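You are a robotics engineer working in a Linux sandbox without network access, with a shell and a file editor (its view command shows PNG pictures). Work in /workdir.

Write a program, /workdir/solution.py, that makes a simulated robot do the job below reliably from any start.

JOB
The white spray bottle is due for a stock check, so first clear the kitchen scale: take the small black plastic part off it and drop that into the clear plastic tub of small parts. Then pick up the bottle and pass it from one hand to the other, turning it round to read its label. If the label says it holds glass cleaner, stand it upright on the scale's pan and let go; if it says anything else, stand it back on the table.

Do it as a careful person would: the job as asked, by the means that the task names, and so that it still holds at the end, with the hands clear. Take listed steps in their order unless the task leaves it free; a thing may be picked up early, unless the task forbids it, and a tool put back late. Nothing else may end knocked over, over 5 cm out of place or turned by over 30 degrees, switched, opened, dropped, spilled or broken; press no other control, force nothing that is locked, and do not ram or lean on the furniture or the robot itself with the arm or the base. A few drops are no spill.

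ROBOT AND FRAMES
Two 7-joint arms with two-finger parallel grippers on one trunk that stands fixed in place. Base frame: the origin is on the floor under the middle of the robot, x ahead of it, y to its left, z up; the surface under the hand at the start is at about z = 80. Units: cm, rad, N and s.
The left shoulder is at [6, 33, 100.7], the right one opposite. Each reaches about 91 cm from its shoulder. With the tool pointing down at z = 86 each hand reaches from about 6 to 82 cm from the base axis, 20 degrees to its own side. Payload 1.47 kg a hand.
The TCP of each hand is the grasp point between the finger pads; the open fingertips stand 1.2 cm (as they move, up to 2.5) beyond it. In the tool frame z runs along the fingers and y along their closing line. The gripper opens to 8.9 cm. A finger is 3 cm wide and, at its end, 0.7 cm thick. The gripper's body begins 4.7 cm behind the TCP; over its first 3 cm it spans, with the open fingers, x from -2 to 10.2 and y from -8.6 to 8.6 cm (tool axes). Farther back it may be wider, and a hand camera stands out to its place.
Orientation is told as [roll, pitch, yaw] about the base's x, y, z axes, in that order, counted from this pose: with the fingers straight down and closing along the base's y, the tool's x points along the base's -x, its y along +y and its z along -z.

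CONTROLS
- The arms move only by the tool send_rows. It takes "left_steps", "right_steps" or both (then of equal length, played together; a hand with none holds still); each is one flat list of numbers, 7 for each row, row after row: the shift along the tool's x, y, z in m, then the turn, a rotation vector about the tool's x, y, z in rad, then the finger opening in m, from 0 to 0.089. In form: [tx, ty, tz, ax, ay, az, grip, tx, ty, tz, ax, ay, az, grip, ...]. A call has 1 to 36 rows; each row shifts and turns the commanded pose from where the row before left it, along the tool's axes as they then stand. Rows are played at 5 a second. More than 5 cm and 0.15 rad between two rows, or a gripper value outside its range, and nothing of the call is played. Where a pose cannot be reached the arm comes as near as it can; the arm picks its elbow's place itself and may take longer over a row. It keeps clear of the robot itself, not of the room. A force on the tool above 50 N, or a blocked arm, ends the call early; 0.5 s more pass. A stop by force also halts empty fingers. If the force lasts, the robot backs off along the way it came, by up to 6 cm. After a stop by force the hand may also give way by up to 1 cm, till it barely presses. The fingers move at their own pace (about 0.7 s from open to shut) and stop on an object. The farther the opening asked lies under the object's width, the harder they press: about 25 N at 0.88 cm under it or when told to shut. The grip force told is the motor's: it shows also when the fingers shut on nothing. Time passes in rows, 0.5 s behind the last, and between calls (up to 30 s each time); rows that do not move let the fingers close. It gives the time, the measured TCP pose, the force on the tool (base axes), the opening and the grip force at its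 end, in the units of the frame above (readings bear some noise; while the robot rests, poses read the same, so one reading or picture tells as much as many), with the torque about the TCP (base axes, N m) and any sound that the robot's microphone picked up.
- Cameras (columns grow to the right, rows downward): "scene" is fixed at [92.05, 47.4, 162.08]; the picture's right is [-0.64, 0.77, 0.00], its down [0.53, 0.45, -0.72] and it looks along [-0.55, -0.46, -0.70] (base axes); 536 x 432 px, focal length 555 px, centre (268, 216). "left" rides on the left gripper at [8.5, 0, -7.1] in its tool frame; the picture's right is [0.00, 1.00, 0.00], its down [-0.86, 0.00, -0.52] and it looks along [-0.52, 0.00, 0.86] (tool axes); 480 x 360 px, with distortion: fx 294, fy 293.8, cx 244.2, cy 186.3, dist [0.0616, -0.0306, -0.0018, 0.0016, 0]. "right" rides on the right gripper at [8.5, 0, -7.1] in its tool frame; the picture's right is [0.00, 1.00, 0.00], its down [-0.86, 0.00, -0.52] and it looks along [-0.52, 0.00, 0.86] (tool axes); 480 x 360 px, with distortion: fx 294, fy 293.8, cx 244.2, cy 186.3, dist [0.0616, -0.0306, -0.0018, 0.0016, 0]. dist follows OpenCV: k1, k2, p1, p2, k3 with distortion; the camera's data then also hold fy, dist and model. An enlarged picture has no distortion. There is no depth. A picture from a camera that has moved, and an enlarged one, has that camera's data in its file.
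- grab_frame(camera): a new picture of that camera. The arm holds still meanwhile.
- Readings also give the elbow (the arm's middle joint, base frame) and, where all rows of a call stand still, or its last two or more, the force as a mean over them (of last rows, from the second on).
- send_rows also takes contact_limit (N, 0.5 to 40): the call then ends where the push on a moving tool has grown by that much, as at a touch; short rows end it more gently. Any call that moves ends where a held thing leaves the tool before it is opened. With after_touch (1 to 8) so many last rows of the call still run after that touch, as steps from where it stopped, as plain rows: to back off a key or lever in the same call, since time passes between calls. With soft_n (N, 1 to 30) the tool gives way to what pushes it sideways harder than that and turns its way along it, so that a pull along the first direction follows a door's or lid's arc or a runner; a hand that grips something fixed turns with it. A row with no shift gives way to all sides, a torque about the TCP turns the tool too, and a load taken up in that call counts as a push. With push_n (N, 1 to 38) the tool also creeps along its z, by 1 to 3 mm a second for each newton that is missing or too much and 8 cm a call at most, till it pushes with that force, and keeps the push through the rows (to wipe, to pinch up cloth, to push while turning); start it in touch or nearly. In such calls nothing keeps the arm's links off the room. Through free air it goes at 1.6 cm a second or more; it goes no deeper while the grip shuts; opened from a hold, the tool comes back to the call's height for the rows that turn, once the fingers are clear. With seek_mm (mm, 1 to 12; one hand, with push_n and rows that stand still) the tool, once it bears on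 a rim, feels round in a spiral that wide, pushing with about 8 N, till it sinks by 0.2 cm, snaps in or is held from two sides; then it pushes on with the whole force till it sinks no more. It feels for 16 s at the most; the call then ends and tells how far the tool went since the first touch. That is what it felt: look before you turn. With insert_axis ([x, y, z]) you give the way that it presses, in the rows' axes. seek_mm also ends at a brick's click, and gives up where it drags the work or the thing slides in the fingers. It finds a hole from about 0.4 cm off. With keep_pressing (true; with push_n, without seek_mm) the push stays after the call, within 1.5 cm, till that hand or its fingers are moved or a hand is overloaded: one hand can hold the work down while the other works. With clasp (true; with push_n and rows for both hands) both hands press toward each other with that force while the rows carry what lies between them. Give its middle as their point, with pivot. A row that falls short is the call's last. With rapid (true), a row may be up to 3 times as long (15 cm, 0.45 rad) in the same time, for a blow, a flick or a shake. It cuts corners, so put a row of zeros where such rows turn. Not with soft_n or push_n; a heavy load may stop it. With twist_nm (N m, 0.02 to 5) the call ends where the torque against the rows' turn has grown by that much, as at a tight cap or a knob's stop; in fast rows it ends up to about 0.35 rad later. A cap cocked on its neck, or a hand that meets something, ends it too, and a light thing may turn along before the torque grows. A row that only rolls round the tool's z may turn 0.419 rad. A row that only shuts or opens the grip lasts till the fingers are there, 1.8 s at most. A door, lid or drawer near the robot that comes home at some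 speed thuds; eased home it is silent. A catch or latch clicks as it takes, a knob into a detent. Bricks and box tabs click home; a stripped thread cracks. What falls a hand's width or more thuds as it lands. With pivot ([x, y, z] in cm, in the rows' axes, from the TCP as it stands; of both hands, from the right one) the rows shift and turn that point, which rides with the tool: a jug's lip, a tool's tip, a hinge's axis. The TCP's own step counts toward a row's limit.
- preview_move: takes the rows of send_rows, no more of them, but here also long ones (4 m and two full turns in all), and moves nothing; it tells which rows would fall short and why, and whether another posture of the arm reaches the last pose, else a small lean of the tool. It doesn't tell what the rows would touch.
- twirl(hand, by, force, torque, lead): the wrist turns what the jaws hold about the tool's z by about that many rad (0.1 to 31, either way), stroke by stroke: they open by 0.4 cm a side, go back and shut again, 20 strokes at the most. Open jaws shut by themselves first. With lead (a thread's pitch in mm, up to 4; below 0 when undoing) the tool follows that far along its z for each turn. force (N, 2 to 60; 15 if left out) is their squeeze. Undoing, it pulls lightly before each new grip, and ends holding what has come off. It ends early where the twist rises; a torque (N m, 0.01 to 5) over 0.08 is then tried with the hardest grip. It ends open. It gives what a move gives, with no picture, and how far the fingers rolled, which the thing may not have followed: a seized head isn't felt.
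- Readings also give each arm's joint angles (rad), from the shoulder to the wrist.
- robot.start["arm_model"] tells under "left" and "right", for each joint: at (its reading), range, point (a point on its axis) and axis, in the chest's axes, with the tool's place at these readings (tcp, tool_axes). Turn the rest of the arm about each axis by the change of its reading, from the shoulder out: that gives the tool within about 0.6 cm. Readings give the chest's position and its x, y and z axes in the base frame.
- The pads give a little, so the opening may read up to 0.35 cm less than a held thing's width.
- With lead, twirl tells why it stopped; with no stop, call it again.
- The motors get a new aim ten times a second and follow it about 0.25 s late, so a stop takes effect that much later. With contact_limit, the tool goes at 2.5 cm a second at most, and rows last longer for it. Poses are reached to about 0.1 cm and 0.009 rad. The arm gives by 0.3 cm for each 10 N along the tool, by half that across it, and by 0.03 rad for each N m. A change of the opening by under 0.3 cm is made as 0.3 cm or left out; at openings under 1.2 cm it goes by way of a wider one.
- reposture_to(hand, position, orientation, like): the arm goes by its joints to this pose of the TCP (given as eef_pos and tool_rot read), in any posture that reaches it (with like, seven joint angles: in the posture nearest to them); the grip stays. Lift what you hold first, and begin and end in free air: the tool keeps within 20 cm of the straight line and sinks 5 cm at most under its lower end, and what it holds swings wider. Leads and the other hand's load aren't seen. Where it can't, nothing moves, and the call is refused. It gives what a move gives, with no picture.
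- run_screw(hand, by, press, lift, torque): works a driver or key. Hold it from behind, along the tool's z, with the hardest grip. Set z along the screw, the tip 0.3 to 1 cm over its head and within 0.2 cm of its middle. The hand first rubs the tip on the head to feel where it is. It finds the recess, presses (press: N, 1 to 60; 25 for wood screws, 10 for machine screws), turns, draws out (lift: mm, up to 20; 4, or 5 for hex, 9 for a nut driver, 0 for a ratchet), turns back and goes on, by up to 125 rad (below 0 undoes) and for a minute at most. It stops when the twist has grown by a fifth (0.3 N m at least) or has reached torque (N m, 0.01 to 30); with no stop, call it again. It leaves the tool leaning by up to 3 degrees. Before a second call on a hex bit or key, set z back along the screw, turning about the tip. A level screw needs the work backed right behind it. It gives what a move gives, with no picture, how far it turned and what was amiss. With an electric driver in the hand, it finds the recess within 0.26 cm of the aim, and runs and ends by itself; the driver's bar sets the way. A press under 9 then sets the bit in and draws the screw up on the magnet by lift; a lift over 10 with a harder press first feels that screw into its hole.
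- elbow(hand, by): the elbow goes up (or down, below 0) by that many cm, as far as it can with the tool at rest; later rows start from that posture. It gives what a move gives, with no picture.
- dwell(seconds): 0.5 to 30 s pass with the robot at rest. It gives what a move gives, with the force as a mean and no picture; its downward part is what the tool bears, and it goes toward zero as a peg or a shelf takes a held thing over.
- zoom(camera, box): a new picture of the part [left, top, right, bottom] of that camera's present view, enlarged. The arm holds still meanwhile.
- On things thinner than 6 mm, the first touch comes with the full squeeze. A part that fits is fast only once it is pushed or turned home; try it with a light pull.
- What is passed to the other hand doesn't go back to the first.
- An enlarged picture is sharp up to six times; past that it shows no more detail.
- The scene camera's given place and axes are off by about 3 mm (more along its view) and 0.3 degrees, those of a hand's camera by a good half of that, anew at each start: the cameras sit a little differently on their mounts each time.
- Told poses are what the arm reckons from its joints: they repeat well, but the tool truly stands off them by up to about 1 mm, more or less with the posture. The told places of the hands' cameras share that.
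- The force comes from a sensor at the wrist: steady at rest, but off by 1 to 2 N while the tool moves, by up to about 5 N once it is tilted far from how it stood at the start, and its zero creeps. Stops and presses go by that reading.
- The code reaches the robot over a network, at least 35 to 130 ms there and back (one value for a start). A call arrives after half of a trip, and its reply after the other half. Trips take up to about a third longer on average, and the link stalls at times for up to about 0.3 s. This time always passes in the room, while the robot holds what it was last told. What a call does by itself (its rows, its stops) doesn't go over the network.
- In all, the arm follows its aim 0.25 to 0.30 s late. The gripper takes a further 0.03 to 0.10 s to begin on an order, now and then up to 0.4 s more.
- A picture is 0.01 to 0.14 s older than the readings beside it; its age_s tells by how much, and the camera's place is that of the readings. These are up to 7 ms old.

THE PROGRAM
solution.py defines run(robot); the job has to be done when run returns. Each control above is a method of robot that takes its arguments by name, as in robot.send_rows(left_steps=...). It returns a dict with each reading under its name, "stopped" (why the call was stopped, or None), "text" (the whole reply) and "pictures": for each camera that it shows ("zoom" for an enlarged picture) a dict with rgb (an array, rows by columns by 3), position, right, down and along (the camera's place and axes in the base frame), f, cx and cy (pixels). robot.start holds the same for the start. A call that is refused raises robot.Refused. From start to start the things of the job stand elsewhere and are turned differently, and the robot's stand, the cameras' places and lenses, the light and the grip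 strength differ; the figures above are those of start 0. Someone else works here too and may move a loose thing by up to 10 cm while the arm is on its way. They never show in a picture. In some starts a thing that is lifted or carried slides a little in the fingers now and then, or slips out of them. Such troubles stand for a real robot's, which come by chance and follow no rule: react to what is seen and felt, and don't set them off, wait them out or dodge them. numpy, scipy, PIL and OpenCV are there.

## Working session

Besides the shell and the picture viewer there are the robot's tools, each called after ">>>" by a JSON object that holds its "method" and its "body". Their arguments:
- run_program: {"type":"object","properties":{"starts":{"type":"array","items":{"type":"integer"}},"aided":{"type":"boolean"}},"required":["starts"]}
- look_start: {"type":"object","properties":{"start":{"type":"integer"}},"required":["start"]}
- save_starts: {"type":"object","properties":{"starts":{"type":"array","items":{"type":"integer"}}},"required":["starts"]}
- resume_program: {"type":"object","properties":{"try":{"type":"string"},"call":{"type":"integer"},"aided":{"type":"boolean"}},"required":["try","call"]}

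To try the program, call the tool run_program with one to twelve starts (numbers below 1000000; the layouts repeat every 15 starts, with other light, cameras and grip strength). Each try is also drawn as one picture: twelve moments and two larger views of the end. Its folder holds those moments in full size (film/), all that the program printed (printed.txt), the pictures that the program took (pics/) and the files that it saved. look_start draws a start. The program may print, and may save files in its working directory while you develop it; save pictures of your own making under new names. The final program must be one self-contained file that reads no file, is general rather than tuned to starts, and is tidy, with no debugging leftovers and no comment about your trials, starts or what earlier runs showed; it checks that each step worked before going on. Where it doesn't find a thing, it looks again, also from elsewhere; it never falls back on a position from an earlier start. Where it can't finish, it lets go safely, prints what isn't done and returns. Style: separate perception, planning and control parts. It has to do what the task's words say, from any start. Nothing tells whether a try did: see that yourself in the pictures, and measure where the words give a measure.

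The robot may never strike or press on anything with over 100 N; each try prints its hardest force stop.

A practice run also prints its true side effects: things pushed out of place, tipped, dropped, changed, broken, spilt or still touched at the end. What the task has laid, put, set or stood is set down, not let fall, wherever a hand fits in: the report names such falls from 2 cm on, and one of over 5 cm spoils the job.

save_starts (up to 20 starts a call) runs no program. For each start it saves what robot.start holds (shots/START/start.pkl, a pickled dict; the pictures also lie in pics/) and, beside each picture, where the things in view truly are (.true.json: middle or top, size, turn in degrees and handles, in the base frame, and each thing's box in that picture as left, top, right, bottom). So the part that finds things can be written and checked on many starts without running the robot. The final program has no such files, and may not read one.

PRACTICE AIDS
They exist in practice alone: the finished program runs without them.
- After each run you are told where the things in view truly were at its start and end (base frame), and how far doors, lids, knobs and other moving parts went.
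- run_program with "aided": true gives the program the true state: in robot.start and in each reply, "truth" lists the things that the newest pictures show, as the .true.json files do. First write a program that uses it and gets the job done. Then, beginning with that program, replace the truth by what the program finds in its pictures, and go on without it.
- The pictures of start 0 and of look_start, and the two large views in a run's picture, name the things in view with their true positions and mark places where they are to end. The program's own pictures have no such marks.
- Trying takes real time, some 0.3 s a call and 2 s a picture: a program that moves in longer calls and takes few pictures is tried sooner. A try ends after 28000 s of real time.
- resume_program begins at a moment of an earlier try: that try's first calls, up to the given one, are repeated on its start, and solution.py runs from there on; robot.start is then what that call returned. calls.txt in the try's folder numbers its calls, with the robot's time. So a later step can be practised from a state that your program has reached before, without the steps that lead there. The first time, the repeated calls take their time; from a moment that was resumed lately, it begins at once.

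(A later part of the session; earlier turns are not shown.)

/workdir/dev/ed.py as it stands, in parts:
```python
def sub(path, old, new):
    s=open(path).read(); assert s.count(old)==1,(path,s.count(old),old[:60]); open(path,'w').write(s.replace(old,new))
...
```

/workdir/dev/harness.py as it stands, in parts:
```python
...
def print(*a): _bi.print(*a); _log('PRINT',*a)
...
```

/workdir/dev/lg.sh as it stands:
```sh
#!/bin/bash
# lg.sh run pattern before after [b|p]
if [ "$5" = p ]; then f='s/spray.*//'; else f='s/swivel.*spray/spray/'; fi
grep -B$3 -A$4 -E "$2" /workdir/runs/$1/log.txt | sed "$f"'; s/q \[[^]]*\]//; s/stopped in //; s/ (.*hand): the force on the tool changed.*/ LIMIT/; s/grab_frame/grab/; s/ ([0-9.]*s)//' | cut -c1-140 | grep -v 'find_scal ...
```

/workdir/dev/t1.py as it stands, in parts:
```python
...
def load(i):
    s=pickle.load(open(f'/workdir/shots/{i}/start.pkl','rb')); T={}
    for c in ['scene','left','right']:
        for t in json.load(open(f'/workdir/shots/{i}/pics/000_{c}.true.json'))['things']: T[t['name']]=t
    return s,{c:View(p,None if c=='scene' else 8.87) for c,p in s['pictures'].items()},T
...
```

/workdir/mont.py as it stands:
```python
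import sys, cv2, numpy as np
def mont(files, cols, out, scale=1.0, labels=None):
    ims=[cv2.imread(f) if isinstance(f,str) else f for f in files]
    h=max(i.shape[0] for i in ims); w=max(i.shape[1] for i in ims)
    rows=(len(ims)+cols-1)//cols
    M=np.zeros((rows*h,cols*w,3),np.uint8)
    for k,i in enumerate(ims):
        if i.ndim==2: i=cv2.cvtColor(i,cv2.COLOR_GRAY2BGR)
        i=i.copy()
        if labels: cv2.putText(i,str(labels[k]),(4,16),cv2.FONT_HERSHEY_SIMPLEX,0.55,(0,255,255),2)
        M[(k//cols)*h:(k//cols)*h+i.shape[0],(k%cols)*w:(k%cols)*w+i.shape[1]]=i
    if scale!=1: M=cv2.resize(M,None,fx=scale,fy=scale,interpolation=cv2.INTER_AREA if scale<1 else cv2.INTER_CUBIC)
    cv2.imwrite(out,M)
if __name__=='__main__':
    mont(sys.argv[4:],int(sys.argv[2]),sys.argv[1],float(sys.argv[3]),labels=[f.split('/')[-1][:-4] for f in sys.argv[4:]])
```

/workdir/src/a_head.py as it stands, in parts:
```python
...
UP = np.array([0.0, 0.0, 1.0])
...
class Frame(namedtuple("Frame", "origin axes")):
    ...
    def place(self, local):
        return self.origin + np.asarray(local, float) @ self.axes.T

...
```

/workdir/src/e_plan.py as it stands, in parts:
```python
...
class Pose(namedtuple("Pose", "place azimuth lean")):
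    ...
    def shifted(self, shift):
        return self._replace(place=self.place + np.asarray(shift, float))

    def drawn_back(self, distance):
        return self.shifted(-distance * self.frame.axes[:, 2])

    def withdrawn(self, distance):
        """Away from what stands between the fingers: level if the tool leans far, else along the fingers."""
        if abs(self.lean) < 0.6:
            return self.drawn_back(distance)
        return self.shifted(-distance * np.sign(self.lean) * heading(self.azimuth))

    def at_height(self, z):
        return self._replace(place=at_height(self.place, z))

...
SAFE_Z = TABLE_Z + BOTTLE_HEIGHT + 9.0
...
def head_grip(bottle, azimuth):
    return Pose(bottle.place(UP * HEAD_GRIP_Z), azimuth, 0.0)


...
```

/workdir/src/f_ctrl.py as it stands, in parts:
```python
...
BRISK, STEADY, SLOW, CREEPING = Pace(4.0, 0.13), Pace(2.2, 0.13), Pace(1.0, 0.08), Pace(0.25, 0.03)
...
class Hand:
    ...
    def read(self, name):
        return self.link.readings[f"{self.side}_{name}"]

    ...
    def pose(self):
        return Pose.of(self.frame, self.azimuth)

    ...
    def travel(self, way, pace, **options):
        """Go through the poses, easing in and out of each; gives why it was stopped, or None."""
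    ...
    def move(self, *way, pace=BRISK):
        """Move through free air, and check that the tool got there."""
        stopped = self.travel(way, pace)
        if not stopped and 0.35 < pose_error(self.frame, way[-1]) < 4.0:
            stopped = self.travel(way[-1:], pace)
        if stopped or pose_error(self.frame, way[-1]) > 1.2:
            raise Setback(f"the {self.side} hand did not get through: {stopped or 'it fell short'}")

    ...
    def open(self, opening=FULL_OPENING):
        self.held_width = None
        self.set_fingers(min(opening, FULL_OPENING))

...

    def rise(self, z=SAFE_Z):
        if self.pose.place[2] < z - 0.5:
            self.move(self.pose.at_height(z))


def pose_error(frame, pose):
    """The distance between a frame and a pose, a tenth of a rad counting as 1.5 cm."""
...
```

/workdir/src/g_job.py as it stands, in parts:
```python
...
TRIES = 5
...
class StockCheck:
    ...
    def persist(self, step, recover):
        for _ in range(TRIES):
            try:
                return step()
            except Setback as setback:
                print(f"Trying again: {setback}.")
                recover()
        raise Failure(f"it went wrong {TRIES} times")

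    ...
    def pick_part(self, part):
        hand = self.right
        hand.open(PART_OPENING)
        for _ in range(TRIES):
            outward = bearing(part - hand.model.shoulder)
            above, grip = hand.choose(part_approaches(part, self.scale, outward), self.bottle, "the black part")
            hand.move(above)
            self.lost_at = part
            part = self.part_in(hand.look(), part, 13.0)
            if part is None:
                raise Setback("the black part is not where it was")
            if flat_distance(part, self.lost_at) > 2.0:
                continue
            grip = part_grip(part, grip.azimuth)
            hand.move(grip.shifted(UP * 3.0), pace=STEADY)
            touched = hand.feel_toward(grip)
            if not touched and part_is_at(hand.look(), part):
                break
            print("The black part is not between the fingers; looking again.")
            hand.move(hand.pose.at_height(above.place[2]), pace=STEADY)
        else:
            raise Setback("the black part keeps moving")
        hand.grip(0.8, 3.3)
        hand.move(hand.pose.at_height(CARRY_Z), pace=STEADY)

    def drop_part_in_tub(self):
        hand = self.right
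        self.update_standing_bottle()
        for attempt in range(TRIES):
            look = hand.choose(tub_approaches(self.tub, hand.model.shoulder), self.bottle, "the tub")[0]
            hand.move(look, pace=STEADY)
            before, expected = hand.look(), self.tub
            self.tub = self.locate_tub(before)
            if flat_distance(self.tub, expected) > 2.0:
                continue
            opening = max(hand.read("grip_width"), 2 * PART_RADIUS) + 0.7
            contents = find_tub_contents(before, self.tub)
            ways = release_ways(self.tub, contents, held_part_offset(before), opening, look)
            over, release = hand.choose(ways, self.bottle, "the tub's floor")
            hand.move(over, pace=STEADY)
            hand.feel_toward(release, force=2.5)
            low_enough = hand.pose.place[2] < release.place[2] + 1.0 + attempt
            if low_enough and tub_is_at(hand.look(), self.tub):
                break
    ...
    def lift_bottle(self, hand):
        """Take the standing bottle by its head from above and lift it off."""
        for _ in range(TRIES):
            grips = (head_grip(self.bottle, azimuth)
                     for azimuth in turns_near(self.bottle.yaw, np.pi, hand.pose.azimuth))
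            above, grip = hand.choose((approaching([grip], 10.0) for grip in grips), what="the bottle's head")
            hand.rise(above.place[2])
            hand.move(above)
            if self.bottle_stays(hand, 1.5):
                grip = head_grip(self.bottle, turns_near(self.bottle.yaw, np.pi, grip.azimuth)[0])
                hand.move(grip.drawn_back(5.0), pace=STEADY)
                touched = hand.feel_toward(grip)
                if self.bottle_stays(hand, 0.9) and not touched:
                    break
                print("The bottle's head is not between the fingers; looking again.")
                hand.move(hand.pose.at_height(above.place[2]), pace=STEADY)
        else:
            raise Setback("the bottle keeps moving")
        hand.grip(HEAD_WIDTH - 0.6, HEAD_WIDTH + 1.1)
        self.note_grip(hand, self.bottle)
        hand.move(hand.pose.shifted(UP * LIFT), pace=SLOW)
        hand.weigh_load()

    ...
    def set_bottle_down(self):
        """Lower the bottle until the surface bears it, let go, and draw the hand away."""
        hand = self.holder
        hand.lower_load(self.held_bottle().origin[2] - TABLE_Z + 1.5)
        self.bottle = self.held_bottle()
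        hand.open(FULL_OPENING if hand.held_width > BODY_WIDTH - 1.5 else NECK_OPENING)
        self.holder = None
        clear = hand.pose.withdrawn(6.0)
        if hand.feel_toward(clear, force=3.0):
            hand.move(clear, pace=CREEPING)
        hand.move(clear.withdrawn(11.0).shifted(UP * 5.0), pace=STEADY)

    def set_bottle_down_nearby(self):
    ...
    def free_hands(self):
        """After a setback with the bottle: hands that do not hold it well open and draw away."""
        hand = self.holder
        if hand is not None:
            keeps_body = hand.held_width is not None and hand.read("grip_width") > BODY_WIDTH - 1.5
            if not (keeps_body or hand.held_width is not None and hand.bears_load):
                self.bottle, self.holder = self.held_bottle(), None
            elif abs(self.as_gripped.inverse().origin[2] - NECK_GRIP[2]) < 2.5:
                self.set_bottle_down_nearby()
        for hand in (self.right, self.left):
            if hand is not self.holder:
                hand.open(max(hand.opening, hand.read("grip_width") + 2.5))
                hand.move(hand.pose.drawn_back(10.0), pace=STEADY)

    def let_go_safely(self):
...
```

```bash
cd /workdir && cat src/a_head.py src/e_plan.py
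```

```text
"""Stock check of a spray bottle with a two-armed robot.

The right hand clears the black part off the scale into the tub. The left hand
lifts the bottle by its head and turns it before the right hand's camera, which
reads the label. The right hand takes the bottle over by its body and stands it
on the scale (glass cleaner) or back on the table (anything else).

Parts: geometry, perception, planning, control, and the job itself.
Lengths are in cm, angles in rad, forces in N; places are in the base frame.
"""
import functools
import itertools
import string
from collections import namedtuple

import cv2
import numpy as np
from numpy.lib.stride_tricks import sliding_window_view
from PIL import Image, ImageDraw, ImageFont
from scipy import ndimage
from scipy.sparse.csgraph import connected_components
from scipy.spatial.transform import Rotation

# Sizes of the things.
TABLE_Z = 80.0
SCALE_HALF = (10.85, 8.35)      # from the display's end to the far end, and across
SCALE_CORNER = 2.0
SCALE_Z = TABLE_Z + 1.8
PAN_OFFSET = 1.8                # the pan's middle lies this far beyond the scale's
BUTTON = (-8.6, -5.45)          # the tare button and the display on the scale's top
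DISPLAY = (-8.6, 0.0)
PART_RADIUS = 1.2
PART_HEIGHT = 1.3
TUB_RADIUS = 4.45
TUB_FLOOR_RADIUS = 3.4
TUB_Z = TABLE_Z + 4.7
BOTTLE_HEIGHT = 27.0
HEAD_WIDTH = 2.4
BODY_WIDTH = 5.6
WANTED_PRODUCT = "GLASS CLEANER"

# The stretch of table that is searched: x from, x to, y from, y to.
WORK_AREA = (22.0, 96.0, -50.0, 50.0)


class Failure(Exception):
    """The job cannot be carried on."""


# ======================================================================
# Geometry
# ======================================================================

UP = np.array([0.0, 0.0, 1.0])
TOOL_DOWN = np.diag([-1.0, 1.0, -1.0])


def wrap(angle):
    return (angle + np.pi) % (2 * np.pi) - np.pi


def heading(angle):
    """The level unit vector at this angle from the base's x."""
    return np.array([np.cos(angle), np.sin(angle), 0.0])


def bearing(vector):
    return np.arctan2(vector[1], vector[0])


def turn(rotation_vector):
    return cv2.Rodrigues(np.asarray(rotation_vector, float))[0]


def turn_vector(matrix):
    return Rotation.from_matrix(matrix).as_rotvec()


def at_height(place, z):
    return np.array([place[0], place[1], z])


def flat_distance(a, b):
    return float(np.hypot(a[0] - b[0], a[1] - b[1]))


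class Frame(namedtuple("Frame", "origin axes")):
    """A place and three axes (the columns of a matrix)."""

    @classmethod
    def level(cls, origin, yaw):
        return cls(np.asarray(origin, float), turn(UP * yaw))

    @property
    def yaw(self):
        return bearing(self.axes[:, 0])

    @property
    def tilt(self):
        return float(np.arccos(np.clip(self.axes[2, 2], -1.0, 1.0)))

    def place(self, local):
        return self.origin + np.asarray(local, float) @ self.axes.T

    def local(self, points):
        return (np.asarray(points, float) - self.origin) @ self.axes

    def carry(self, inner):
        """Where a frame that is given in this one lies."""
        return Frame(self.place(inner.origin), self.axes @ inner.axes)

    def relative(self, outer):
        """Another frame, told in this one."""
        return Frame(self.local(outer.origin), self.axes.T @ outer.axes)

    def inverse(self):
        return Frame(-self.origin @ self.axes, self.axes.T)


HAND_CAMERA = Frame(np.array([8.5, 0.0, -7.1]),
                    np.array([[0.0, 1.0, 0.0], [-0.857, 0.0, -0.515], [-0.515, 0.0, 0.857]]).T)
FULL_OPENING = 8.9


def fingertip_reach(opening):
    """How far the fingertips stand beyond the TCP; they advance as they shut."""
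    return float(np.interp(opening, (0.0, 2.5, 4.5, 7.0, FULL_OPENING), (2.5, 2.45, 2.28, 1.85, 1.2)))


def finger_corners(opening):
    """Corners of a hull round each finger and its links, in the tool's frame."""
    tip, inner = fingertip_reach(opening) + 0.2, opening / 2 - 0.15
    outline = [(1.7, inner, tip), (1.7, inner + 1.2, tip), (1.9, inner, -4.5), (1.9, inner + 4.0, -4.5)]
    return [np.array([(sx * x, sy * y, z) for x, y, z in outline for sx in (-1, 1)]) for sy in (-1, 1)]


def climb(score, start, steps, halvings):
    """Pattern search for the highest score near start, along one axis at a time or two together."""
    best = np.array(start, float)
    top = score(best)
    straight = np.diag(steps)
    slanting = [a + sign * b for a, b in itertools.combinations(straight, 2) for sign in (-1, 1)]
    for size in 0.5 ** np.arange(halvings + 1):
        for _ in range(15):
            before = best
            for moves in (straight, slanting):
                for move, sign in itertools.product(moves, (-size, size)):
                    while (value := score(best + sign * move)) > top:
                        best, top = best + sign * move, value
                if best is not before:
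                    break
            else:
                break
    return best, top

# ======================================================================
# Planning
# ======================================================================

class Pose(namedtuple("Pose", "place azimuth lean")):
    """A pose of the tool. With no lean the fingers point down and the camera is on the
    azimuth's side; lean swings the fingers toward the azimuth. The azimuth is not
    wrapped, so that it tells which way round the wrist has turned."""

    @classmethod
    def of(cls, frame, near_azimuth):
        azimuth = near_azimuth + wrap(bearing(frame.axes[:, 1]) + np.pi / 2 - near_azimuth)
        fingers = frame.axes[:, 2]
        return cls(frame.origin, azimuth, np.arctan2(fingers @ heading(azimuth), -fingers[2]))

    @property
    def frame(self):
        out = heading(self.azimuth)
        x = out * np.cos(self.lean) + UP * np.sin(self.lean)
        z = out * np.sin(self.lean) - UP * np.cos(self.lean)
        return Frame(np.asarray(self.place, float), np.column_stack([x, np.cross(z, x), z]))

    def shifted(self, shift):
        return self._replace(place=self.place + np.asarray(shift, float))

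    def drawn_back(self, distance):
        return self.shifted(-distance * self.frame.axes[:, 2])

    def withdrawn(self, distance):
        """Away from what stands between the fingers: level if the tool leans far, else along the fingers."""
        if abs(self.lean) < 0.6:
            return self.drawn_back(distance)
        return self.shifted(-distance * np.sign(self.lean) * heading(self.azimuth))

    def at_height(self, z):
        return self._replace(place=at_height(self.place, z))

    def toward(self, other, share):
        return Pose(*(a + (b - a) * share for a, b in zip(self, other)))

    def steps_to(self, other, step, turn_step):
        """How many steps of this length or turn the way to another pose takes."""
        swing = np.hypot(other.azimuth - self.azimuth, other.lean - self.lean)
        return max(np.linalg.norm(other.place - self.place) / step, swing / turn_step)


def camera_pose(eye, azimuth, lean):
    """The tool's pose that puts its camera at this place."""
    pose = Pose(np.zeros(3), azimuth, lean)
    return pose.shifted(eye - pose.frame.place(HAND_CAMERA.origin))


HAND_BALLS = np.array([   # x, y, z in the tool's frame, and radius
    (0, -3.5, 0, 2.2), (0, 3.5, 0, 2.2), (0, -5.8, -5.5, 2.8), (0, 5.8, -5.5, 2.8),
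    (0, -2, -9, 4.5), (0, 2, -9, 4.5), (8.5, 0, -7.8, 2.3), (-5, 0, -9, 2.8),
    (0, 0, -15, 4.5), (0, 0, -20, 4.8), (0, 0, -25, 5.2)])
LINK_RADIUS = 5.5


class ArmModel:
    """The kinematics of one arm, to try ways out before they are moved."""

    def __init__(self, start, side):
        model = start["arm_model"][side]
        chest = Frame(np.array(start["chest position"], float), np.array(start["chest axes"], float).T)
        self.rest, self.limits = np.array(model["at"]), np.array(model["range"])
        self.points = chest.place(model["point"])
        axes = np.array(model["axis"]) @ chest.axes.T
        self.axes = axes / np.linalg.norm(axes, axis=1, keepdims=True)
        self.tool = chest.carry(Frame(np.array(model["tcp"]), np.array(model["tool_axes"]).T))
        self.shoulder = self.points[0]

    def forward(self, joints):
        """The tool's frame, and a point and the axis of each joint."""
        moved = Frame(np.zeros(3), np.eye(3))
        points, axes = [], []
        for point, axis, change in zip(self.points, self.axes, joints - self.rest):
            points.append(moved.place(point))
            axes.append(moved.axes @ axis)
            rotation = turn(axis * change)
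            moved = moved.carry(Frame(point - rotation @ point, rotation))
        return moved.carry(self.tool), np.array(points), np.array(axes)

    def solve(self, joints, goal):
        """Joint angles near the given ones that bring the tool to the goal, or None."""
        for _ in range(30):
            tool, points, axes = self.forward(joints)
            error = np.r_[(goal.origin - tool.origin) / 30, turn_vector(goal.axes @ tool.axes.T)]
            if np.linalg.norm(error) < 0.004:
                return joints
            jacobian = np.vstack([np.cross(axes, tool.origin - points).T / 30, axes.T])
            change = jacobian.T @ np.linalg.solve(jacobian @ jacobian.T + 0.002 * np.eye(6), error)
            joints = np.clip(joints + change * min(1.0, 0.3 / np.abs(change).max()), *self.limits.T)
        return None

    def balls(self, joints):
        """Balls that hold the hand and the forearm: their middles and radii."""
        tool, points, _ = self.forward(joints)
        forearm = np.linspace(points[3], points[5], 7)
        return (np.vstack([tool.place(HAND_BALLS[:, :3]), forearm]),
                np.r_[HAND_BALLS[:, 3], np.full(len(forearm), LINK_RADIUS)])

    def clearance(self, joints, way, obstacle):
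        """The least gap to the obstacle's points along a way of poses; None if out of reach."""
        gap = np.inf
        for first, second in zip(way, way[1:]):
            count = int(first.steps_to(second, 4.0, 0.25)) + 1
            for k in range(1, count + 1):
                joints = self.solve(joints, first.toward(second, k / count).frame)
                if joints is None:
                    return None
                if obstacle is not None:
                    middles, radii = self.balls(joints)
                    gaps = np.linalg.norm(middles[:, None] - obstacle, axis=-1).min(axis=1) - radii
                    gap = min(gap, gaps.min())
            if abs(joints[-1]) > self.limits[-1, 1] - 0.15:
                return None
        return gap

    def choose(self, joints, start, ways, bottle=None):
        """The first way that is in reach and well clear of the bottle, else the clearest."""
        obstacle = None if bottle is None else bottle.place(PIECE_CORNERS)
        best, widest = None, 0.0
        for way in ways:
            gap = self.clearance(joints, [start, *way], obstacle)
            if gap is not None and gap > widest:
                best, widest = way, gap
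            if widest > 3.5:
                break
        return best


def turns_near(azimuth, period, near):
    """Azimuths a whole number of periods from the given one, the nearest first."""
    first = azimuth + period * np.round((near - azimuth) / period)
    return sorted((first + k * period for k in range(-2, 3)), key=lambda a: abs(a - near))


# The black part's way from the scale into the tub.

PART_OPENING = 5.5
PART_OFFSET = 0.5       # it is held this far toward the camera, so that it can be let go near the tub's wall
TIP_CLEARANCE = 0.3
TUB_CONTENTS_Z = TABLE_Z + 1.7
CARRY_Z = TUB_Z + 4.2


def part_grip(part, azimuth):
    tcp_z = part[2] - PART_HEIGHT / 2 + TIP_CLEARANCE + fingertip_reach(2 * PART_RADIUS)
    return Pose(at_height(part - PART_OFFSET * heading(azimuth), tcp_z), azimuth, 0.0)


def part_approaches(part, scale, outward):
    """Ways to the part, each a pose to look from and the grip; none comes over the tare button."""
    button = scale.place((*BUTTON, 0.0))
    for swing in (0.0, 0.4, -0.4, 0.8, -0.8, 1.2, 1.6):
        grip = part_grip(part, outward + swing)
        x, y, _ = np.abs(grip.frame.local(button))
        if x > 2.8 or y > PART_OPENING / 2 + 2.2:
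            yield [grip.shifted(UP * 8.0), grip]


def tub_approaches(tub, shoulder):
    """Ways to the tub with the least lean first: a pose to look from, and two beyond the
    tub's middle that prove that all of the tub is in reach."""
    outward = bearing(tub - shoulder)
    for lean in np.arange(0.1, 1.15, 0.1):
        for swing in (0.0, 0.3, 0.6, -0.3):
            over = Pose(at_height(tub, CARRY_Z), outward + swing, lean)
            beyond = over.shifted(heading(outward) * 2.0)
            look = over.shifted(UP * 1.0 - heading(over.azimuth) * (8.0 - 5.0 * lean))
            yield [look, beyond, beyond.at_height(TUB_Z)]


def fingers_fit_in_tub(pose, opening, tub):
    tip, half = fingertip_reach(opening), opening / 2
    edges = pose.frame.place([(sx * 1.5, sy * (half + 0.7 + 0.15 * back), tip - back)
                              for sx in (-1, 1) for sy in (-1, 1) for back in np.arange(0, 6, 0.5)])
    low = edges[edges[:, 2] < TUB_Z + 0.4]
    wall = np.interp(low[:, 2], (TABLE_Z, TUB_Z), (TUB_FLOOR_RADIUS, TUB_RADIUS - 0.4)) - 0.2
    return bool(np.all(np.linalg.norm(low[:, :2] - tub[:2], axis=1) < wall) and np.all(low[:, 2] > TUB_CONTENTS_Z))


def release_ways(tub, contents, part_offset, opening, approach):
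    """Ways to let the part go, each a pose over the tub and one in it. The best come first:
    low, and over a patch of the floor that is free of the tub's contents."""
    held = np.array([part_offset, 0.0, fingertip_reach(2 * PART_RADIUS) + TIP_CLEARANCE])
    offsets = np.vstack([np.zeros(3)] + [circle(radius, 24) for radius in (0.6, 1.0, 1.3, 1.6, 1.9)])
    options = []
    for offset, swing in itertools.product(offsets, (0.0, 0.25, -0.25)):
        gaps = np.linalg.norm(contents[:, :2] - (tub + offset)[:2], axis=1) - PART_RADIUS
        crowding = contents[:, 2] @ np.exp(-(np.maximum(gaps, 0.0) / 0.6) ** 2)
        turned = Pose(np.zeros(3), approach.azimuth + swing, approach.lean)
        for height in np.arange(1.6, 6.5, 0.2):
            pose = turned.shifted(at_height(tub + offset, TABLE_Z + height) - turned.frame.place(held))
            if fingers_fit_in_tub(pose, opening, tub):
                options.append((crowding + 0.03 * height + 0.01 * abs(swing), pose))
                break
    return ([pose.at_height(CARRY_Z), pose] for _, pose in sorted(options, key=lambda option: option[0]))


# The bottle's way.

HEAD_GRIP_Z = 24.9          # heights of the grips above the bottle's foot
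BODY_GRIP_Z = 8.5
NECK_GRIP = np.array([-0.35, 0.0, 18.6])     # a little away from the trigger
NECK_OPENING = 5.0
BODY_GRIP_SHORT = 1.3       # the TCP stops this far short of the bottle's axis
BODY_GRIP_LEAN = 1.4
LIFT = 3.0
APPROACH = np.pi / 2        # the taking hand comes from the right
SAFE_Z = TABLE_Z + BOTTLE_HEIGHT + 9.0


def handover_spot(scale):
    """The bottle's foot at the handover: over the bare table to the left of the scale."""
    x = np.clip(scale.origin[0] - 3.0, 42.0, 52.0)
    return np.array([x, scale.origin[1] + 24.0, TABLE_Z + LIFT])


def reading_pose(spot, distance=26.0):
    """The taking hand held level, its camera looking at all of the bottle."""
    return camera_pose(spot - heading(APPROACH) * distance + UP * 24.0, APPROACH, np.pi / 2)


def watching_pose(target):
    """The giving hand out of the way, its camera on the bottle's face around the target."""
    return camera_pose(at_height(target - heading(-0.2) * 28.0, SAFE_Z + 4.0), np.pi - 0.2, -0.3)


def head_grip(bottle, azimuth):
    return Pose(bottle.place(UP * HEAD_GRIP_Z), azimuth, 0.0)


def body_grip(bottle, near_azimuth):
    """The grip across the body's thickness, from the side away from the trigger."""
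    local = Pose(np.array([-BODY_GRIP_SHORT, 0.0, BODY_GRIP_Z]), 0.0, BODY_GRIP_LEAN)
    return Pose.of(bottle.carry(local.frame), near_azimuth)


def carrying_pose(in_hand, foot, azimuth):
    """The tool's pose at which a bottle, held as in_hand, is upright with its foot at this place."""
    neck = in_hand.axes[:, 2]
    pose = Pose(np.zeros(3), azimuth, np.arctan2(neck[0], -neck[2]))
    return pose.shifted(foot - pose.frame.place(in_hand.origin))



def raising_way(bottle, azimuth, lean, swing):
    """Poses that take a lying bottle by its neck and tip it up over the edge of its foot,
    turning it by swing about the vertical meanwhile."""
    grip = Pose(bottle.place(NECK_GRIP), azimuth, lean).drawn_back(1.0)
    edge = bottle.place((0.0, -np.sign(bottle.axes[2, 1]) * BODY_WIDTH / 2, 0.0))
    hinge = np.cross(bottle.axes[:, 2], UP)
    hinge *= bottle.tilt / np.linalg.norm(hinge)
    way = [grip]
    for share in np.linspace(0.0, 1.0, 7)[1:]:
        rotation = turn(UP * swing * share ** 2) @ turn(hinge * share)
        tool = Frame(edge + UP * share + rotation @ (grip.place - edge), rotation @ grip.frame.axes)
        way.append(Pose.of(tool, way[-1].azimuth))
    return way


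def raising_choices(bottle, near_azimuth):
    """Azimuth, lean and swing for raising_way; the hand leans over the head as far as its camera lets it."""
    headward = bearing(bottle.axes[:, 2])
    for swing in (0.0, 0.7, -0.7, 1.4, -1.4, 2.1, -2.1):
        for azimuth in turns_near(headward, np.pi, near_azimuth)[:3]:
            leans = (-0.3, 0.0) if np.cos(azimuth - headward) > 0 else (0.6, 0.3, 0.0)
            yield from ((azimuth, lean, swing) for lean in leans)


def approaching(way, distance):
    """A way, led in by a pose to look from."""
    return [way[0].drawn_back(distance), *way]
```

```bash
cd /workdir && cat dev/harness.py dev/hook_rdrop.py dev/hook_topple.py dev/ed.py; dev/lg.sh 016_start17 'slipped' 10 12
```

```text
# ---------------- development harness (not part of the final program)
import pickle as _pk, time as _tm, builtins as _bi
_LOG=open('log.txt','w'); _REC=[]
def _log(*a): _bi.print(*a,file=_LOG,flush=True)
def print(*a): _bi.print(*a); _log('PRINT',*a)
def _fmt(v):
    if isinstance(v,BottleFit): return f'{_fmt(v.frame)} s={v.score:.1f} {v.trusted}'
    if isinstance(v,Frame): return f'{np.round(v.origin,2)} yaw {np.degrees(v.yaw):.1f} tilt {np.degrees(v.tilt):.1f}'
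    if isinstance(v,Pose): return f'{np.round(v.place,2)} az {v.azimuth:.2f} lean {v.lean:.2f}'
    if isinstance(v,np.ndarray): return str(np.round(v,2))
    return str(v)
_DEPTH=[0]; _TRUTH={}
def _spy(name):
    f=globals()[name]
    def g(*a,**k):
        _DEPTH[0]+=1; t=_tm.time()
        try: r=f(*a,**k)
        finally: _DEPTH[0]-=1
        if not _DEPTH[0]:
            _log('  ',name,_fmt(r),f'({_tm.time()-t:.1f}s)')
            def pack(x):
                if isinstance(x,View): return ('view',x._n)
                if isinstance(x,Frame): return ('frame',x.origin,x.axes)
                if isinstance(x,list): return [pack(y) for y in x]
                if isinstance(x,Grid): return None
                return x
            if name!='release_ways': _REC.append((name,[pack(x) for x in a],{q:pack(x) for q,x in k.items()},dict(_TRUTH)))
        return r
    globals()[name]=g
for _n in [n for n in ['find_scale','find_part_on_scale','find_fallen_part','find_tub','tub_is_at','tub_has_gained_part','find_standing_bottle','find_bottle','part_is_at','held_part_offset','fit_bottle','read_label','release_ways'] if n in globals()]: _spy(_n)
_PICS=[]; _vi=View.__init__
def _vinit(self,picture,opening=None):
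    _vi(self,picture,opening); self._n=len(_PICS); _PICS.append((picture,opening))
View.__init__=_vinit
_call=Link.call; _N=[0]
def _lcall(self,control,**a):
    r=_call(self,control,**a); _N[0]+=1
    for t in r.get('truth') or []: _TRUTH[t['name']]=t
    if control in('grab_frame','zoom'):
        _log(_N[0],control,a['camera'],'view',len(_PICS),*[f"{t['name'][:6]} {t['centre']} {t['yaw']} {t['tilt']}" for t in r.get('truth') or [] if t['name'] in('swivel housing','spray bottle')])
    else:
        h='left' if 'left_steps' in a or a.get('hand')=='left' else 'right'
        _log(_N[0],control[:4],h[0],'t',r['t'],r[h+'_eef_pos'],'q',np.round(r[h+'_joint angles'],1),'F',r[h+'_force'],'w',r[h+'_grip_width'],r['stopped'] or '',*[f'{k}={v}' for k,v in r.items() if 'sound' in k or 'heard' in k])
    return r
Link.call=_lcall
_run=run
import os as _os
def run(robot):
    try: _run(robot)
    finally: _pk.dump((_PICS,_REC),open('rec.pkl','wb'))

#HOOK
# practice: the right hand lets the bottle go on its way to the scale (where: by the scale's place)
_cb=StockCheck.carry_bottle; _DONE=[]
def _carry(self,goal):
    if self.holder is self.right and not _DONE:
        _DONE.append(1); h=self.right
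        dy={-15:14.0,-20:8.9,-10:9.6}[5*round(self.scale.origin[1]/5)]
        _cb(self,goal+np.array([0,dy,0.]))
        h.opening=7.5; h.send([h.row()]*4); h.opening=0.0; h.held_width=None
        raise Slipped('practice drop')
    _cb(self,goal)
StockCheck.carry_bottle=_carry
def _hook_run(self):
    self.survey(); self.still_to_do.pop(0)
    self.faces_read=[['GLASS CLEANER']]
    self.persist(self.inspect_and_pass_bottle, self.free_hands)
    self.persist(self.stand_bottle, self.free_hands)
StockCheck.run=_hook_run
_pm=pan_middle
def pan_middle(scale): return scale.place((PAN_OFFSET,3.0,0.0))
# practice: after the part is cleared, lay the bottle over with the left hand, then go on with the job
_TOPPLE={}
def _hook_run(self):
    self.survey(); self.still_to_do.pop(0)
    b=self.bottle; L=self.left
    self.make_room_for(L)
    side=b.axes[:,1]*(1 if (b.axes[:,1]@_want(b))>0 else -1)
    az=turns_near(bearing(side)+np.pi/2,np.pi,np.pi)[0]
    L.open(0.5)
    p=Pose(b.place(UP*25.5)-side*6,az,0.0)
    L.rise(); L.move(p.at_height(SAFE_Z),p); L.travel([p.shifted(side*16)],SLOW); L.rise()
    self.link.call('dwell',seconds=1.0)
    self.persist(self.inspect_and_pass_bottle, self.free_hands)
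    self.persist(self.stand_bottle, self.free_hands)
def _want(b): return np.array([45,12,80])-b.origin+np.array([0,-1,0])
StockCheck.run=_hook_run
def sub(path, old, new):
    s=open(path).read(); assert s.count(old)==1,(path,s.count(old),old[:60]); open(path,'w').write(s.replace(old,new))
def between(path, a, b, new):
    s=open(path).read(); assert s.count(a)==1,(a,s.count(a)); i=s.index(a); j=s.index(b,i+1) if b else len(s); open(path,'w').write(s[:i]+new+s[j:])
A,B,C,D,E,F,G=[f'/workdir/src/{n}.py' for n in 'a_head b_percep c_bottle d_label e_plan f_ctrl g_job'.split()]
PRINT The bottle has fallen over; standing it up.
15 send r t 29.7 [41.98, -37.98, 117.97]  F [0.3, 1.1, 0.3] w 8.88 
16 send l t 31.1 [42.11, 17.16, 116.02]  F [0.0, 0.2, 0.0] w 4.96 
17 send l t 34.5 [48.79, 35.73, 93.23]  F [0.3, 0.1, 0.1] w 4.96 
18 grab left view 6 spray  [41.5, 25.3, 82.8] -31.0 91
   fit_bottle [34.84 13.73 83.14] yaw 149.5 tilt 92.3 s=30.8 True
19 send l t 36.2 [46.61, 32.92, 88.24]  F [0.3, 0.0, 0.1] w 4.96 
20 send l t 39.3 [44.88, 30.11, 83.24]  F [0.2, -0.1, 0.1] w 4.96 
21 send l t 40.7 [44.87, 30.18, 83.25]  F [0.2, 1.0, 0.5] w 3.64 
22 send l t 43.7 [43.08, 27.08, 91.69]  F [0.1, 0.3, -0.3] w 0.0 row 12 (left hand): the held thing left the tool; the commanded pose is now
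PRINT Trying again: it slipped out of the left hand.
23 send r t 44.7 [41.98, -37.97, 117.98]  F [0.4, 1.0, 0.4] w 8.88 
24 send r t 46.5 [38.07, -42.06, 126.31]  F [0.2, 1.2, 0.4] w 8.88 
25 send l t 47.8 [43.07, 27.08, 91.69]  F [0.2, 0.1, 0.1] w 2.48 
26 send l t 49.6 [43.76, 28.23, 101.6]  F [0.4, -0.1, -0.2] w 2.48 
27 grab scene view 7 spray  [40.5, 24.2, 82.7] -31.0 91
28 grab left view 8 spray  [40.5, 24.2, 82.7] -31.0 91
   find_bottle [33.85 12.63 83.09] yaw 149.5 tilt 91.8
PRINT The bottle has fallen over; standing it up.
29 send r t 56.4 [42.0, -38.0, 117.99]  F [-0.1, 1.0, 0.6] w 8.88 
30 send l t 57.6 [43.75, 28.25, 101.58]  F [0.0, 0.2, -0.1] w 5.0 
31 send l t 59.3 [47.34, 34.8, 93.2]  F [0.0, 0.0, 0.0] w 5.0 
32 grab left view 9 spray  [40.5, 24.2, 82.7] -31.0 91
```

```bash
cd /workdir && grep -E 'send|PRINT' runs/016_start11/log.txt | sed -n '14,40p' | cut -c1-220; python - <<'E'
import pickle
s=pickle.load(open('shots/0/start.pkl','rb'))
print(s['arm_model']['left']['range'], s['arm_model']['right']['range'])
E
tail -5 runs/016_start11/calls.txt | cut -c1-400
```

```text
20 send l t 41.5 [37.04, -13.65, 88.69] q [ 2.   1.2 -1.3  1.4  0.5  1.5  1.7] F [-0.3, -1.2, -0.2] w 4.95 
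21 send l t 44.6 [38.78, -11.1, 84.51] q [ 2.   1.2 -1.3  1.5  0.6  1.4  1.7] F [0.1, -1.1, 0.5] w 4.95 stopped in row 8 (left hand): the force on the tool changed by as much as was asked; the commanded pose now lies on 
22 send l t 45.7 [38.78, -11.19, 84.63] q [ 2.   1.2 -1.3  1.5  0.6  1.4  1.7] F [0.5, -2.5, 2.6] w 3.46 
23 send l t 53.5 [49.24, 5.34, 100.28] q [ 1.1  0.5 -1.1  1.7  1.1  1.8  0.9] F [-1.1, 1.5, -0.4] w 3.2 
24 send l t 55.6 [51.31, 8.55, 102.03] q [ 0.9  0.6 -1.   1.6  1.2  2.   0.8] F [-0.7, 0.8, -7.1] w 3.2 
25 send l t 56.6 [51.28, 8.49, 102.29] q [ 0.9  0.6 -1.   1.6  1.2  2.   0.8] F [-0.7, 0.5, -7.1] w 3.2 
28 send l t 58.3 [51.99, 9.45, 104.25] q [ 0.8  0.6 -1.   1.5  1.2  2.1  0.8] F [-0.6, 0.6, -6.9] w 3.2 
29 send l t 61.2 [47.01, 6.29, 104.19] q [ 1.   0.4 -1.1  1.7  1.2  1.9  0.9] F [-0.5, 1.2, -7.1] w 3.2 
30 send l t 66.1 [47.01, 6.29, 99.95] q [ 1.   0.5 -1.   1.8  1.2  1.9  0.8] F [-1.1, 0.7, -7.0] w 3.2 stopped in row 21 (left hand): the force on the tool changed by as much as was asked; the commanded pose now lies on 
31 send l t 67.2 [47.01, 6.25, 99.94] q [ 1.   0.5 -1.   1.8  1.2  1.9  0.8] F [-0.9, 0.7, -7.0] w 3.2 stopped in row 3 (left hand): the force on the tool changed by as much as was asked; the commanded pose now lies on t
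32 send l t 68.4 [47.0, 6.24, 99.95] q [ 1.   0.5 -1.   1.8  1.2  1.9  0.8] F [-0.7, 0.8, 1.0] w 4.95 
33 send l t 71.3 [50.22, 11.33, 99.93] q [ 0.8  0.6 -1.   1.6  1.2  2.   0.7] F [-0.5, 0.8, 0.8] w 4.95 
34 send l t 73.3 [56.13, 20.57, 105.01] q [ 0.4  0.8 -0.9  1.2  1.2  2.3  0.8] F [-1.0, 0.7, 1.1] w 4.95 
37 send r t 84.1 [45.19, -22.61, 98.48] q [ 1.4 -1.4 -1.6  2.4  0.1  0.9 -1.7] F [-0.8, 0.2, -1.2] w 8.88 
38 send r t 85.0 [45.16, -22.59, 98.5] q [ 1.4 -1.4 -1.6  2.4  0.1  0.9 -1.7] F [-0.8, 0.0, -1.2] w 8.88 
39 send l t 86.4 [56.13, 20.59, 105.01] q [ 0.4  0.8 -0.9  1.2  1.2  2.3  0.8] F [-0.5, 0.6, 1.0] w 8.84 
40 send l t 87.8 [56.13, 20.49, 114.96] q [ 0.2  0.7 -0.8  0.9  1.4  2.4  1.1] F [-0.8, 1.0, 0.9] w 8.84 
41 send l t 89.1 [54.21, 17.67, 114.83] q [ 0.1  0.9 -0.7  0.4  1.4  2.5  1.1] F [0.2, 0.7, 0.4] w 8.84 
PRINT Trying again: the left hand did not get through: it fell short.
42 send r t 90.1 [45.16, -22.6, 98.5] q [ 1.4 -1.4 -1.6  2.4  0.1  0.9 -1.7] F [-0.7, 0.2, -1.1] w 8.88 
43 send r t 91.8 [45.1, -32.61, 98.46] q [ 1.3 -1.4 -1.6  2.2  0.1  1.2 -1.7] F [-0.8, 0.1, -1.1] w 8.88 
44 send l t 92.8 [54.21, 17.65, 114.85] q [ 0.1  0.9 -0.7  0.4  1.4  2.5  1.1] F [0.1, 0.7, 0.7] w 8.84 
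45 send l t 93.5 [54.15, 17.73, 114.95] q [ 0.1  0.9 -0.7  0.4  1.4  2.5  1.1] F [0.1, 1.0, 0.5] w 8.84 
PRINT Stopping: the left hand did not get through: it fell short. Not done: pass the bottle over and read its label; stand the bottle down.
[[-3.05433, 3.05433], [-2.02458, 2.05949], [-3.05433, 3.05433], [-0.05236, 3.15905], [-3.05433, 3.05433], [-1.65806, 3.10669], [-3.05433, 3.05433]] [[-3.05433, 3.05433], [-2.02458, 2.05949], [-3.05433, 3.05433], [-0.05236, 3.15905], [-3.05433, 3.05433], [-1.65806, 3.10669], [-3.05433, 3.05433]]
41 89.1 s send_rows
42 90.1 s send_rows
43 91.8 s send_rows
44 92.8 s send_rows
45 93.5 s send_rows
```

```bash
cd /workdir && python - <<'E'
exec(open('dev/ed.py').read())
sub(F,'''    def rise(self, z=SAFE_Z):
        if self.pose.place[2] < z - 0.5:
            self.move(self.pose.at_height(z))
''','''    def rise(self, z=SAFE_Z):
        """Go up to this height; a tool that leans far comes more upright on the way, which eases the reach."""
        if self.pose.place[2] < z - 0.5:
            risen = self.pose.at_height(z)
            self.move(risen._replace(lean=np.clip(risen.lean, -0.3, 0.6)) if z >= SAFE_Z else risen)
''')
sub(G,'''        for _ in range(TRIES):
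            grips = (head_grip(self.bottle, azimuth)
''','''        for _ in range(TRIES):
            hand.rise()
            grips = (head_grip(self.bottle, azimuth)
''')
sub(G,'''            hand.rise(above.place[2])
            hand.move(above)
''','''            hand.move(above)
''')
sub(G,'''                print("The bottle's head is not between the fingers; looking again.")
                hand.move(hand.pose.at_height(above.place[2]), pace=STEADY)
''','''                print("The bottle's head is not between the fingers; looking again.")
''')
sub(G,'''        for _ in range(TRIES):
            try:
                return step()
            except Setback as setback:
                print(f"Trying again: {setback}.")
                recover()
''','''        for attempt in range(TRIES):
            try:
                if attempt > 0:
                    recover()
                return step()
            except Setback as setback:
                print(f"Setback: {setback}.")
''')
sub(G,'''                hand.move(hand.pose.drawn_back(10.0), pace=STEADY)
''','''                hand.travel([hand.pose.withdrawn(10.0)], STEADY)
''')
sub(G,'''        hand.move(clear.withdrawn(11.0).shifted(UP * 5.0), pace=STEADY)
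''','''        hand.travel([clear.withdrawn(11.0).shifted(UP * 5.0)], STEADY)
''')
E
./build.sh harness hook_rdrop; sed -n 1,60p dev/rec.py
```

```text
1979 solution.py
import pickle,sys,time,numpy as np,cv2
sys.path.insert(0,'/workdir')
from mont import mont
import glob
for _f in sorted(glob.glob('/workdir/src/[a-g]_*.py')): exec(open(_f).read())
np.set_printoptions(precision=2,suppress=True,linewidth=200)
def loadrec(run):
    P,R=pickle.load(open(f'/workdir/runs/{run}/rec.pkl','rb'))
    V=[View(p,o) for p,o in P]
    def un(x):
        if isinstance(x,tuple) and len(x) and isinstance(x[0],str):
            return V[x[1]] if x[0]=='view' else Frame(x[1],x[2])
        if isinstance(x,list): return [un(y) for y in x]
        return x
    return V,[(n,[un(x) for x in a],{q:un(x) for q,x in k.items()},t) for n,a,k,t in R]
def bgr(v): return np.ascontiguousarray(v.rgb[...,::-1].astype(np.uint8))
def true_frame(t):
    y=np.radians(t['yaw'])+np.pi; return Frame.level(np.array(t['centre'])-0.22*heading(y)-[0,0,13.5],y)
def overlay(v,f):
    m=BottleMatch(v,f); im=bgr(v)
    if not m.usable: return im
    m.zoom=1.0; m.corner=np.zeros(2); m.clear=np.zeros(im.shape[:2]); c=m.draw(f)
    for k,col in ((1,(0,0,255)),(2,(0,255,255))):
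        cs,_=cv2.findContours((c==k).astype(np.uint8),cv2.RETR_LIST,cv2.CHAIN_APPROX_NONE); cv2.drawContours(im,cs,-1,col,1)
    return im
```

```bash
cd /workdir && python - <<'E'
import json
for s in range(15):
    t=json.load(open(f'shots/{s}/pics/000_scene.true.json')) if __import__('os').path.exists(f'shots/{s}/pics/000_scene.true.json') else None
    if t is None:
        import glob; t=json.load(open(glob.glob(f'shots/{s}/**/*scene*.true.json',recursive=True)[0]))
    L=t if isinstance(t,list) else t.get('things',t)
    print(s,[(x['name'][:8],x.get('centre') or x.get('top'),x.get('yaw')) for x in L if x['name'][:5] in('spray','kitch','scale')])
E
```

```text
0 [('spray bo', [49.8, 29.1, 93.5], 121.0), ('kitchen ', [49.8, -15.0, 81.8], -90.0), ('spray bo', [51.7, 25.9, 102.5], None), ('kitchen ', [39.4, -20.5, 81.9], None), ('kitchen ', [48.0, -15.0, 80.9], -90.0)]
1 [('spray bo', [41.6, 10.3, 93.5], -57.0), ('kitchen ', [49.8, -10.0, 81.8], -90.0), ('spray bo', [39.6, 13.4, 102.5], None), ('kitchen ', [39.4, -15.5, 81.9], None), ('kitchen ', [48.0, -10.0, 80.9], -90.0)]
2 [('spray bo', [37.8, 7.9, 93.5], -22.0), ('kitchen ', [49.8, -15.0, 81.8], -90.0), ('spray bo', [34.4, 9.2, 102.5], None), ('kitchen ', [39.4, -20.5, 81.9], None), ('kitchen ', [48.0, -15.0, 80.9], -90.0)]
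3 [('spray bo', [43.8, 9.1, 93.5], 67.0), ('kitchen ', [44.8, -10.0, 81.8], -90.0), ('spray bo', [42.4, 5.7, 102.5], None), ('kitchen ', [34.4, -15.5, 81.9], None), ('kitchen ', [43.0, -10.0, 80.9], -90.0)]
4 [('spray bo', [47.6, 6.8, 93.5], -112.0), ('kitchen ', [49.8, -15.0, 81.8], -90.0), ('spray bo', [48.9, 10.2, 102.5], None), ('kitchen ', [39.4, -20.5, 81.9], None), ('kitchen ', [48.0, -15.0, 80.9], -90.0)]
5 [('spray bo', [45.8, 19.4, 93.5], -91.0), ('kitchen ', [54.8, -15.0, 81.8], -90.0), ('spray bo', [45.9, 23.1, 102.5], None), ('kitchen ', [44.4, -20.5, 81.9], None), ('kitchen ', [53.0, -15.0, 80.9], -90.0)]
6 [('spray bo', [42.7, 32.8, 93.5], 83.0), ('kitchen ', [49.8, -15.0, 81.8], -90.0), ('spray bo', [42.2, 29.2, 102.5], None), ('kitchen ', [39.4, -20.5, 81.9], None), ('kitchen ', [48.0, -15.0, 80.9], -90.0)]
7 [('spray bo', [34.9, 11.8, 93.5], -84.0), ('kitchen ', [44.8, -15.0, 81.8], -90.0), ('spray bo', [34.5, 15.5, 102.5], None), ('kitchen ', [34.4, -20.5, 81.9], None), ('kitchen ', [43.0, -15.0, 80.9], -90.0)]
8 [('spray bo', [51.0, 29.2, 93.5], -128.0), ('kitchen ', [54.8, -15.0, 81.8], -90.0), ('spray bo', [53.2, 32.1, 102.5], None), ('kitchen ', [44.4, -20.5, 81.9], None), ('kitchen ', [53.0, -15.0, 80.9], -90.0)]
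9 [('spray bo', [37.0, 12.1, 93.5], -48.0), ('kitchen ', [49.8, -20.0, 81.8], -90.0), ('spray bo', [34.6, 14.8, 102.5], None), ('kitchen ', [39.4, -25.5, 81.9], None), ('kitchen ', [48.0, -20.0, 80.9], -90.0)]
10 [('spray bo', [47.0, 11.2, 93.5], 92.0), ('kitchen ', [49.8, -20.0, 81.8], -90.0), ('spray bo', [47.1, 7.5, 102.5], None), ('kitchen ', [39.4, -25.5, 81.9], None), ('kitchen ', [48.0, -20.0, 80.9], -90.0)]
11 [('spray bo', [50.4, 8.6, 93.5], -28.0), ('kitchen ', [49.8, -20.0, 81.8], -90.0), ('spray bo', [47.1, 10.3, 102.5], None), ('kitchen ', [39.4, -25.5, 81.9], None), ('kitchen ', [48.0, -20.0, 80.9], -90.0)]
12 [('spray bo', [38.9, 1.6, 93.5], -152.0), ('kitchen ', [49.8, -20.0, 81.8], -90.0), ('spray bo', [42.2, 3.3, 102.5], None), ('kitchen ', [39.4, -25.5, 81.9], None), ('kitchen ', [48.0, -20.0, 80.9], -90.0)]
13 [('spray bo', [48.0, 8.4, 93.5], -78.0), ('kitchen ', [49.8, -10.0, 81.8], -90.0), ('spray bo', [47.3, 12.0, 102.5], None), ('kitchen ', [39.4, -15.5, 81.9], None), ('kitchen ', [48.0, -10.0, 80.9], -90.0)]
14 [('spray bo', [47.5, 20.2, 93.5], 133.0), ('kitchen ', [49.8, -10.0, 81.8], -90.0), ('spray bo', [50.0, 17.5, 102.5], None), ('kitchen ', [39.4, -15.5, 81.9], None), ('kitchen ', [48.0, -10.0, 80.9], -90.0)]
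```

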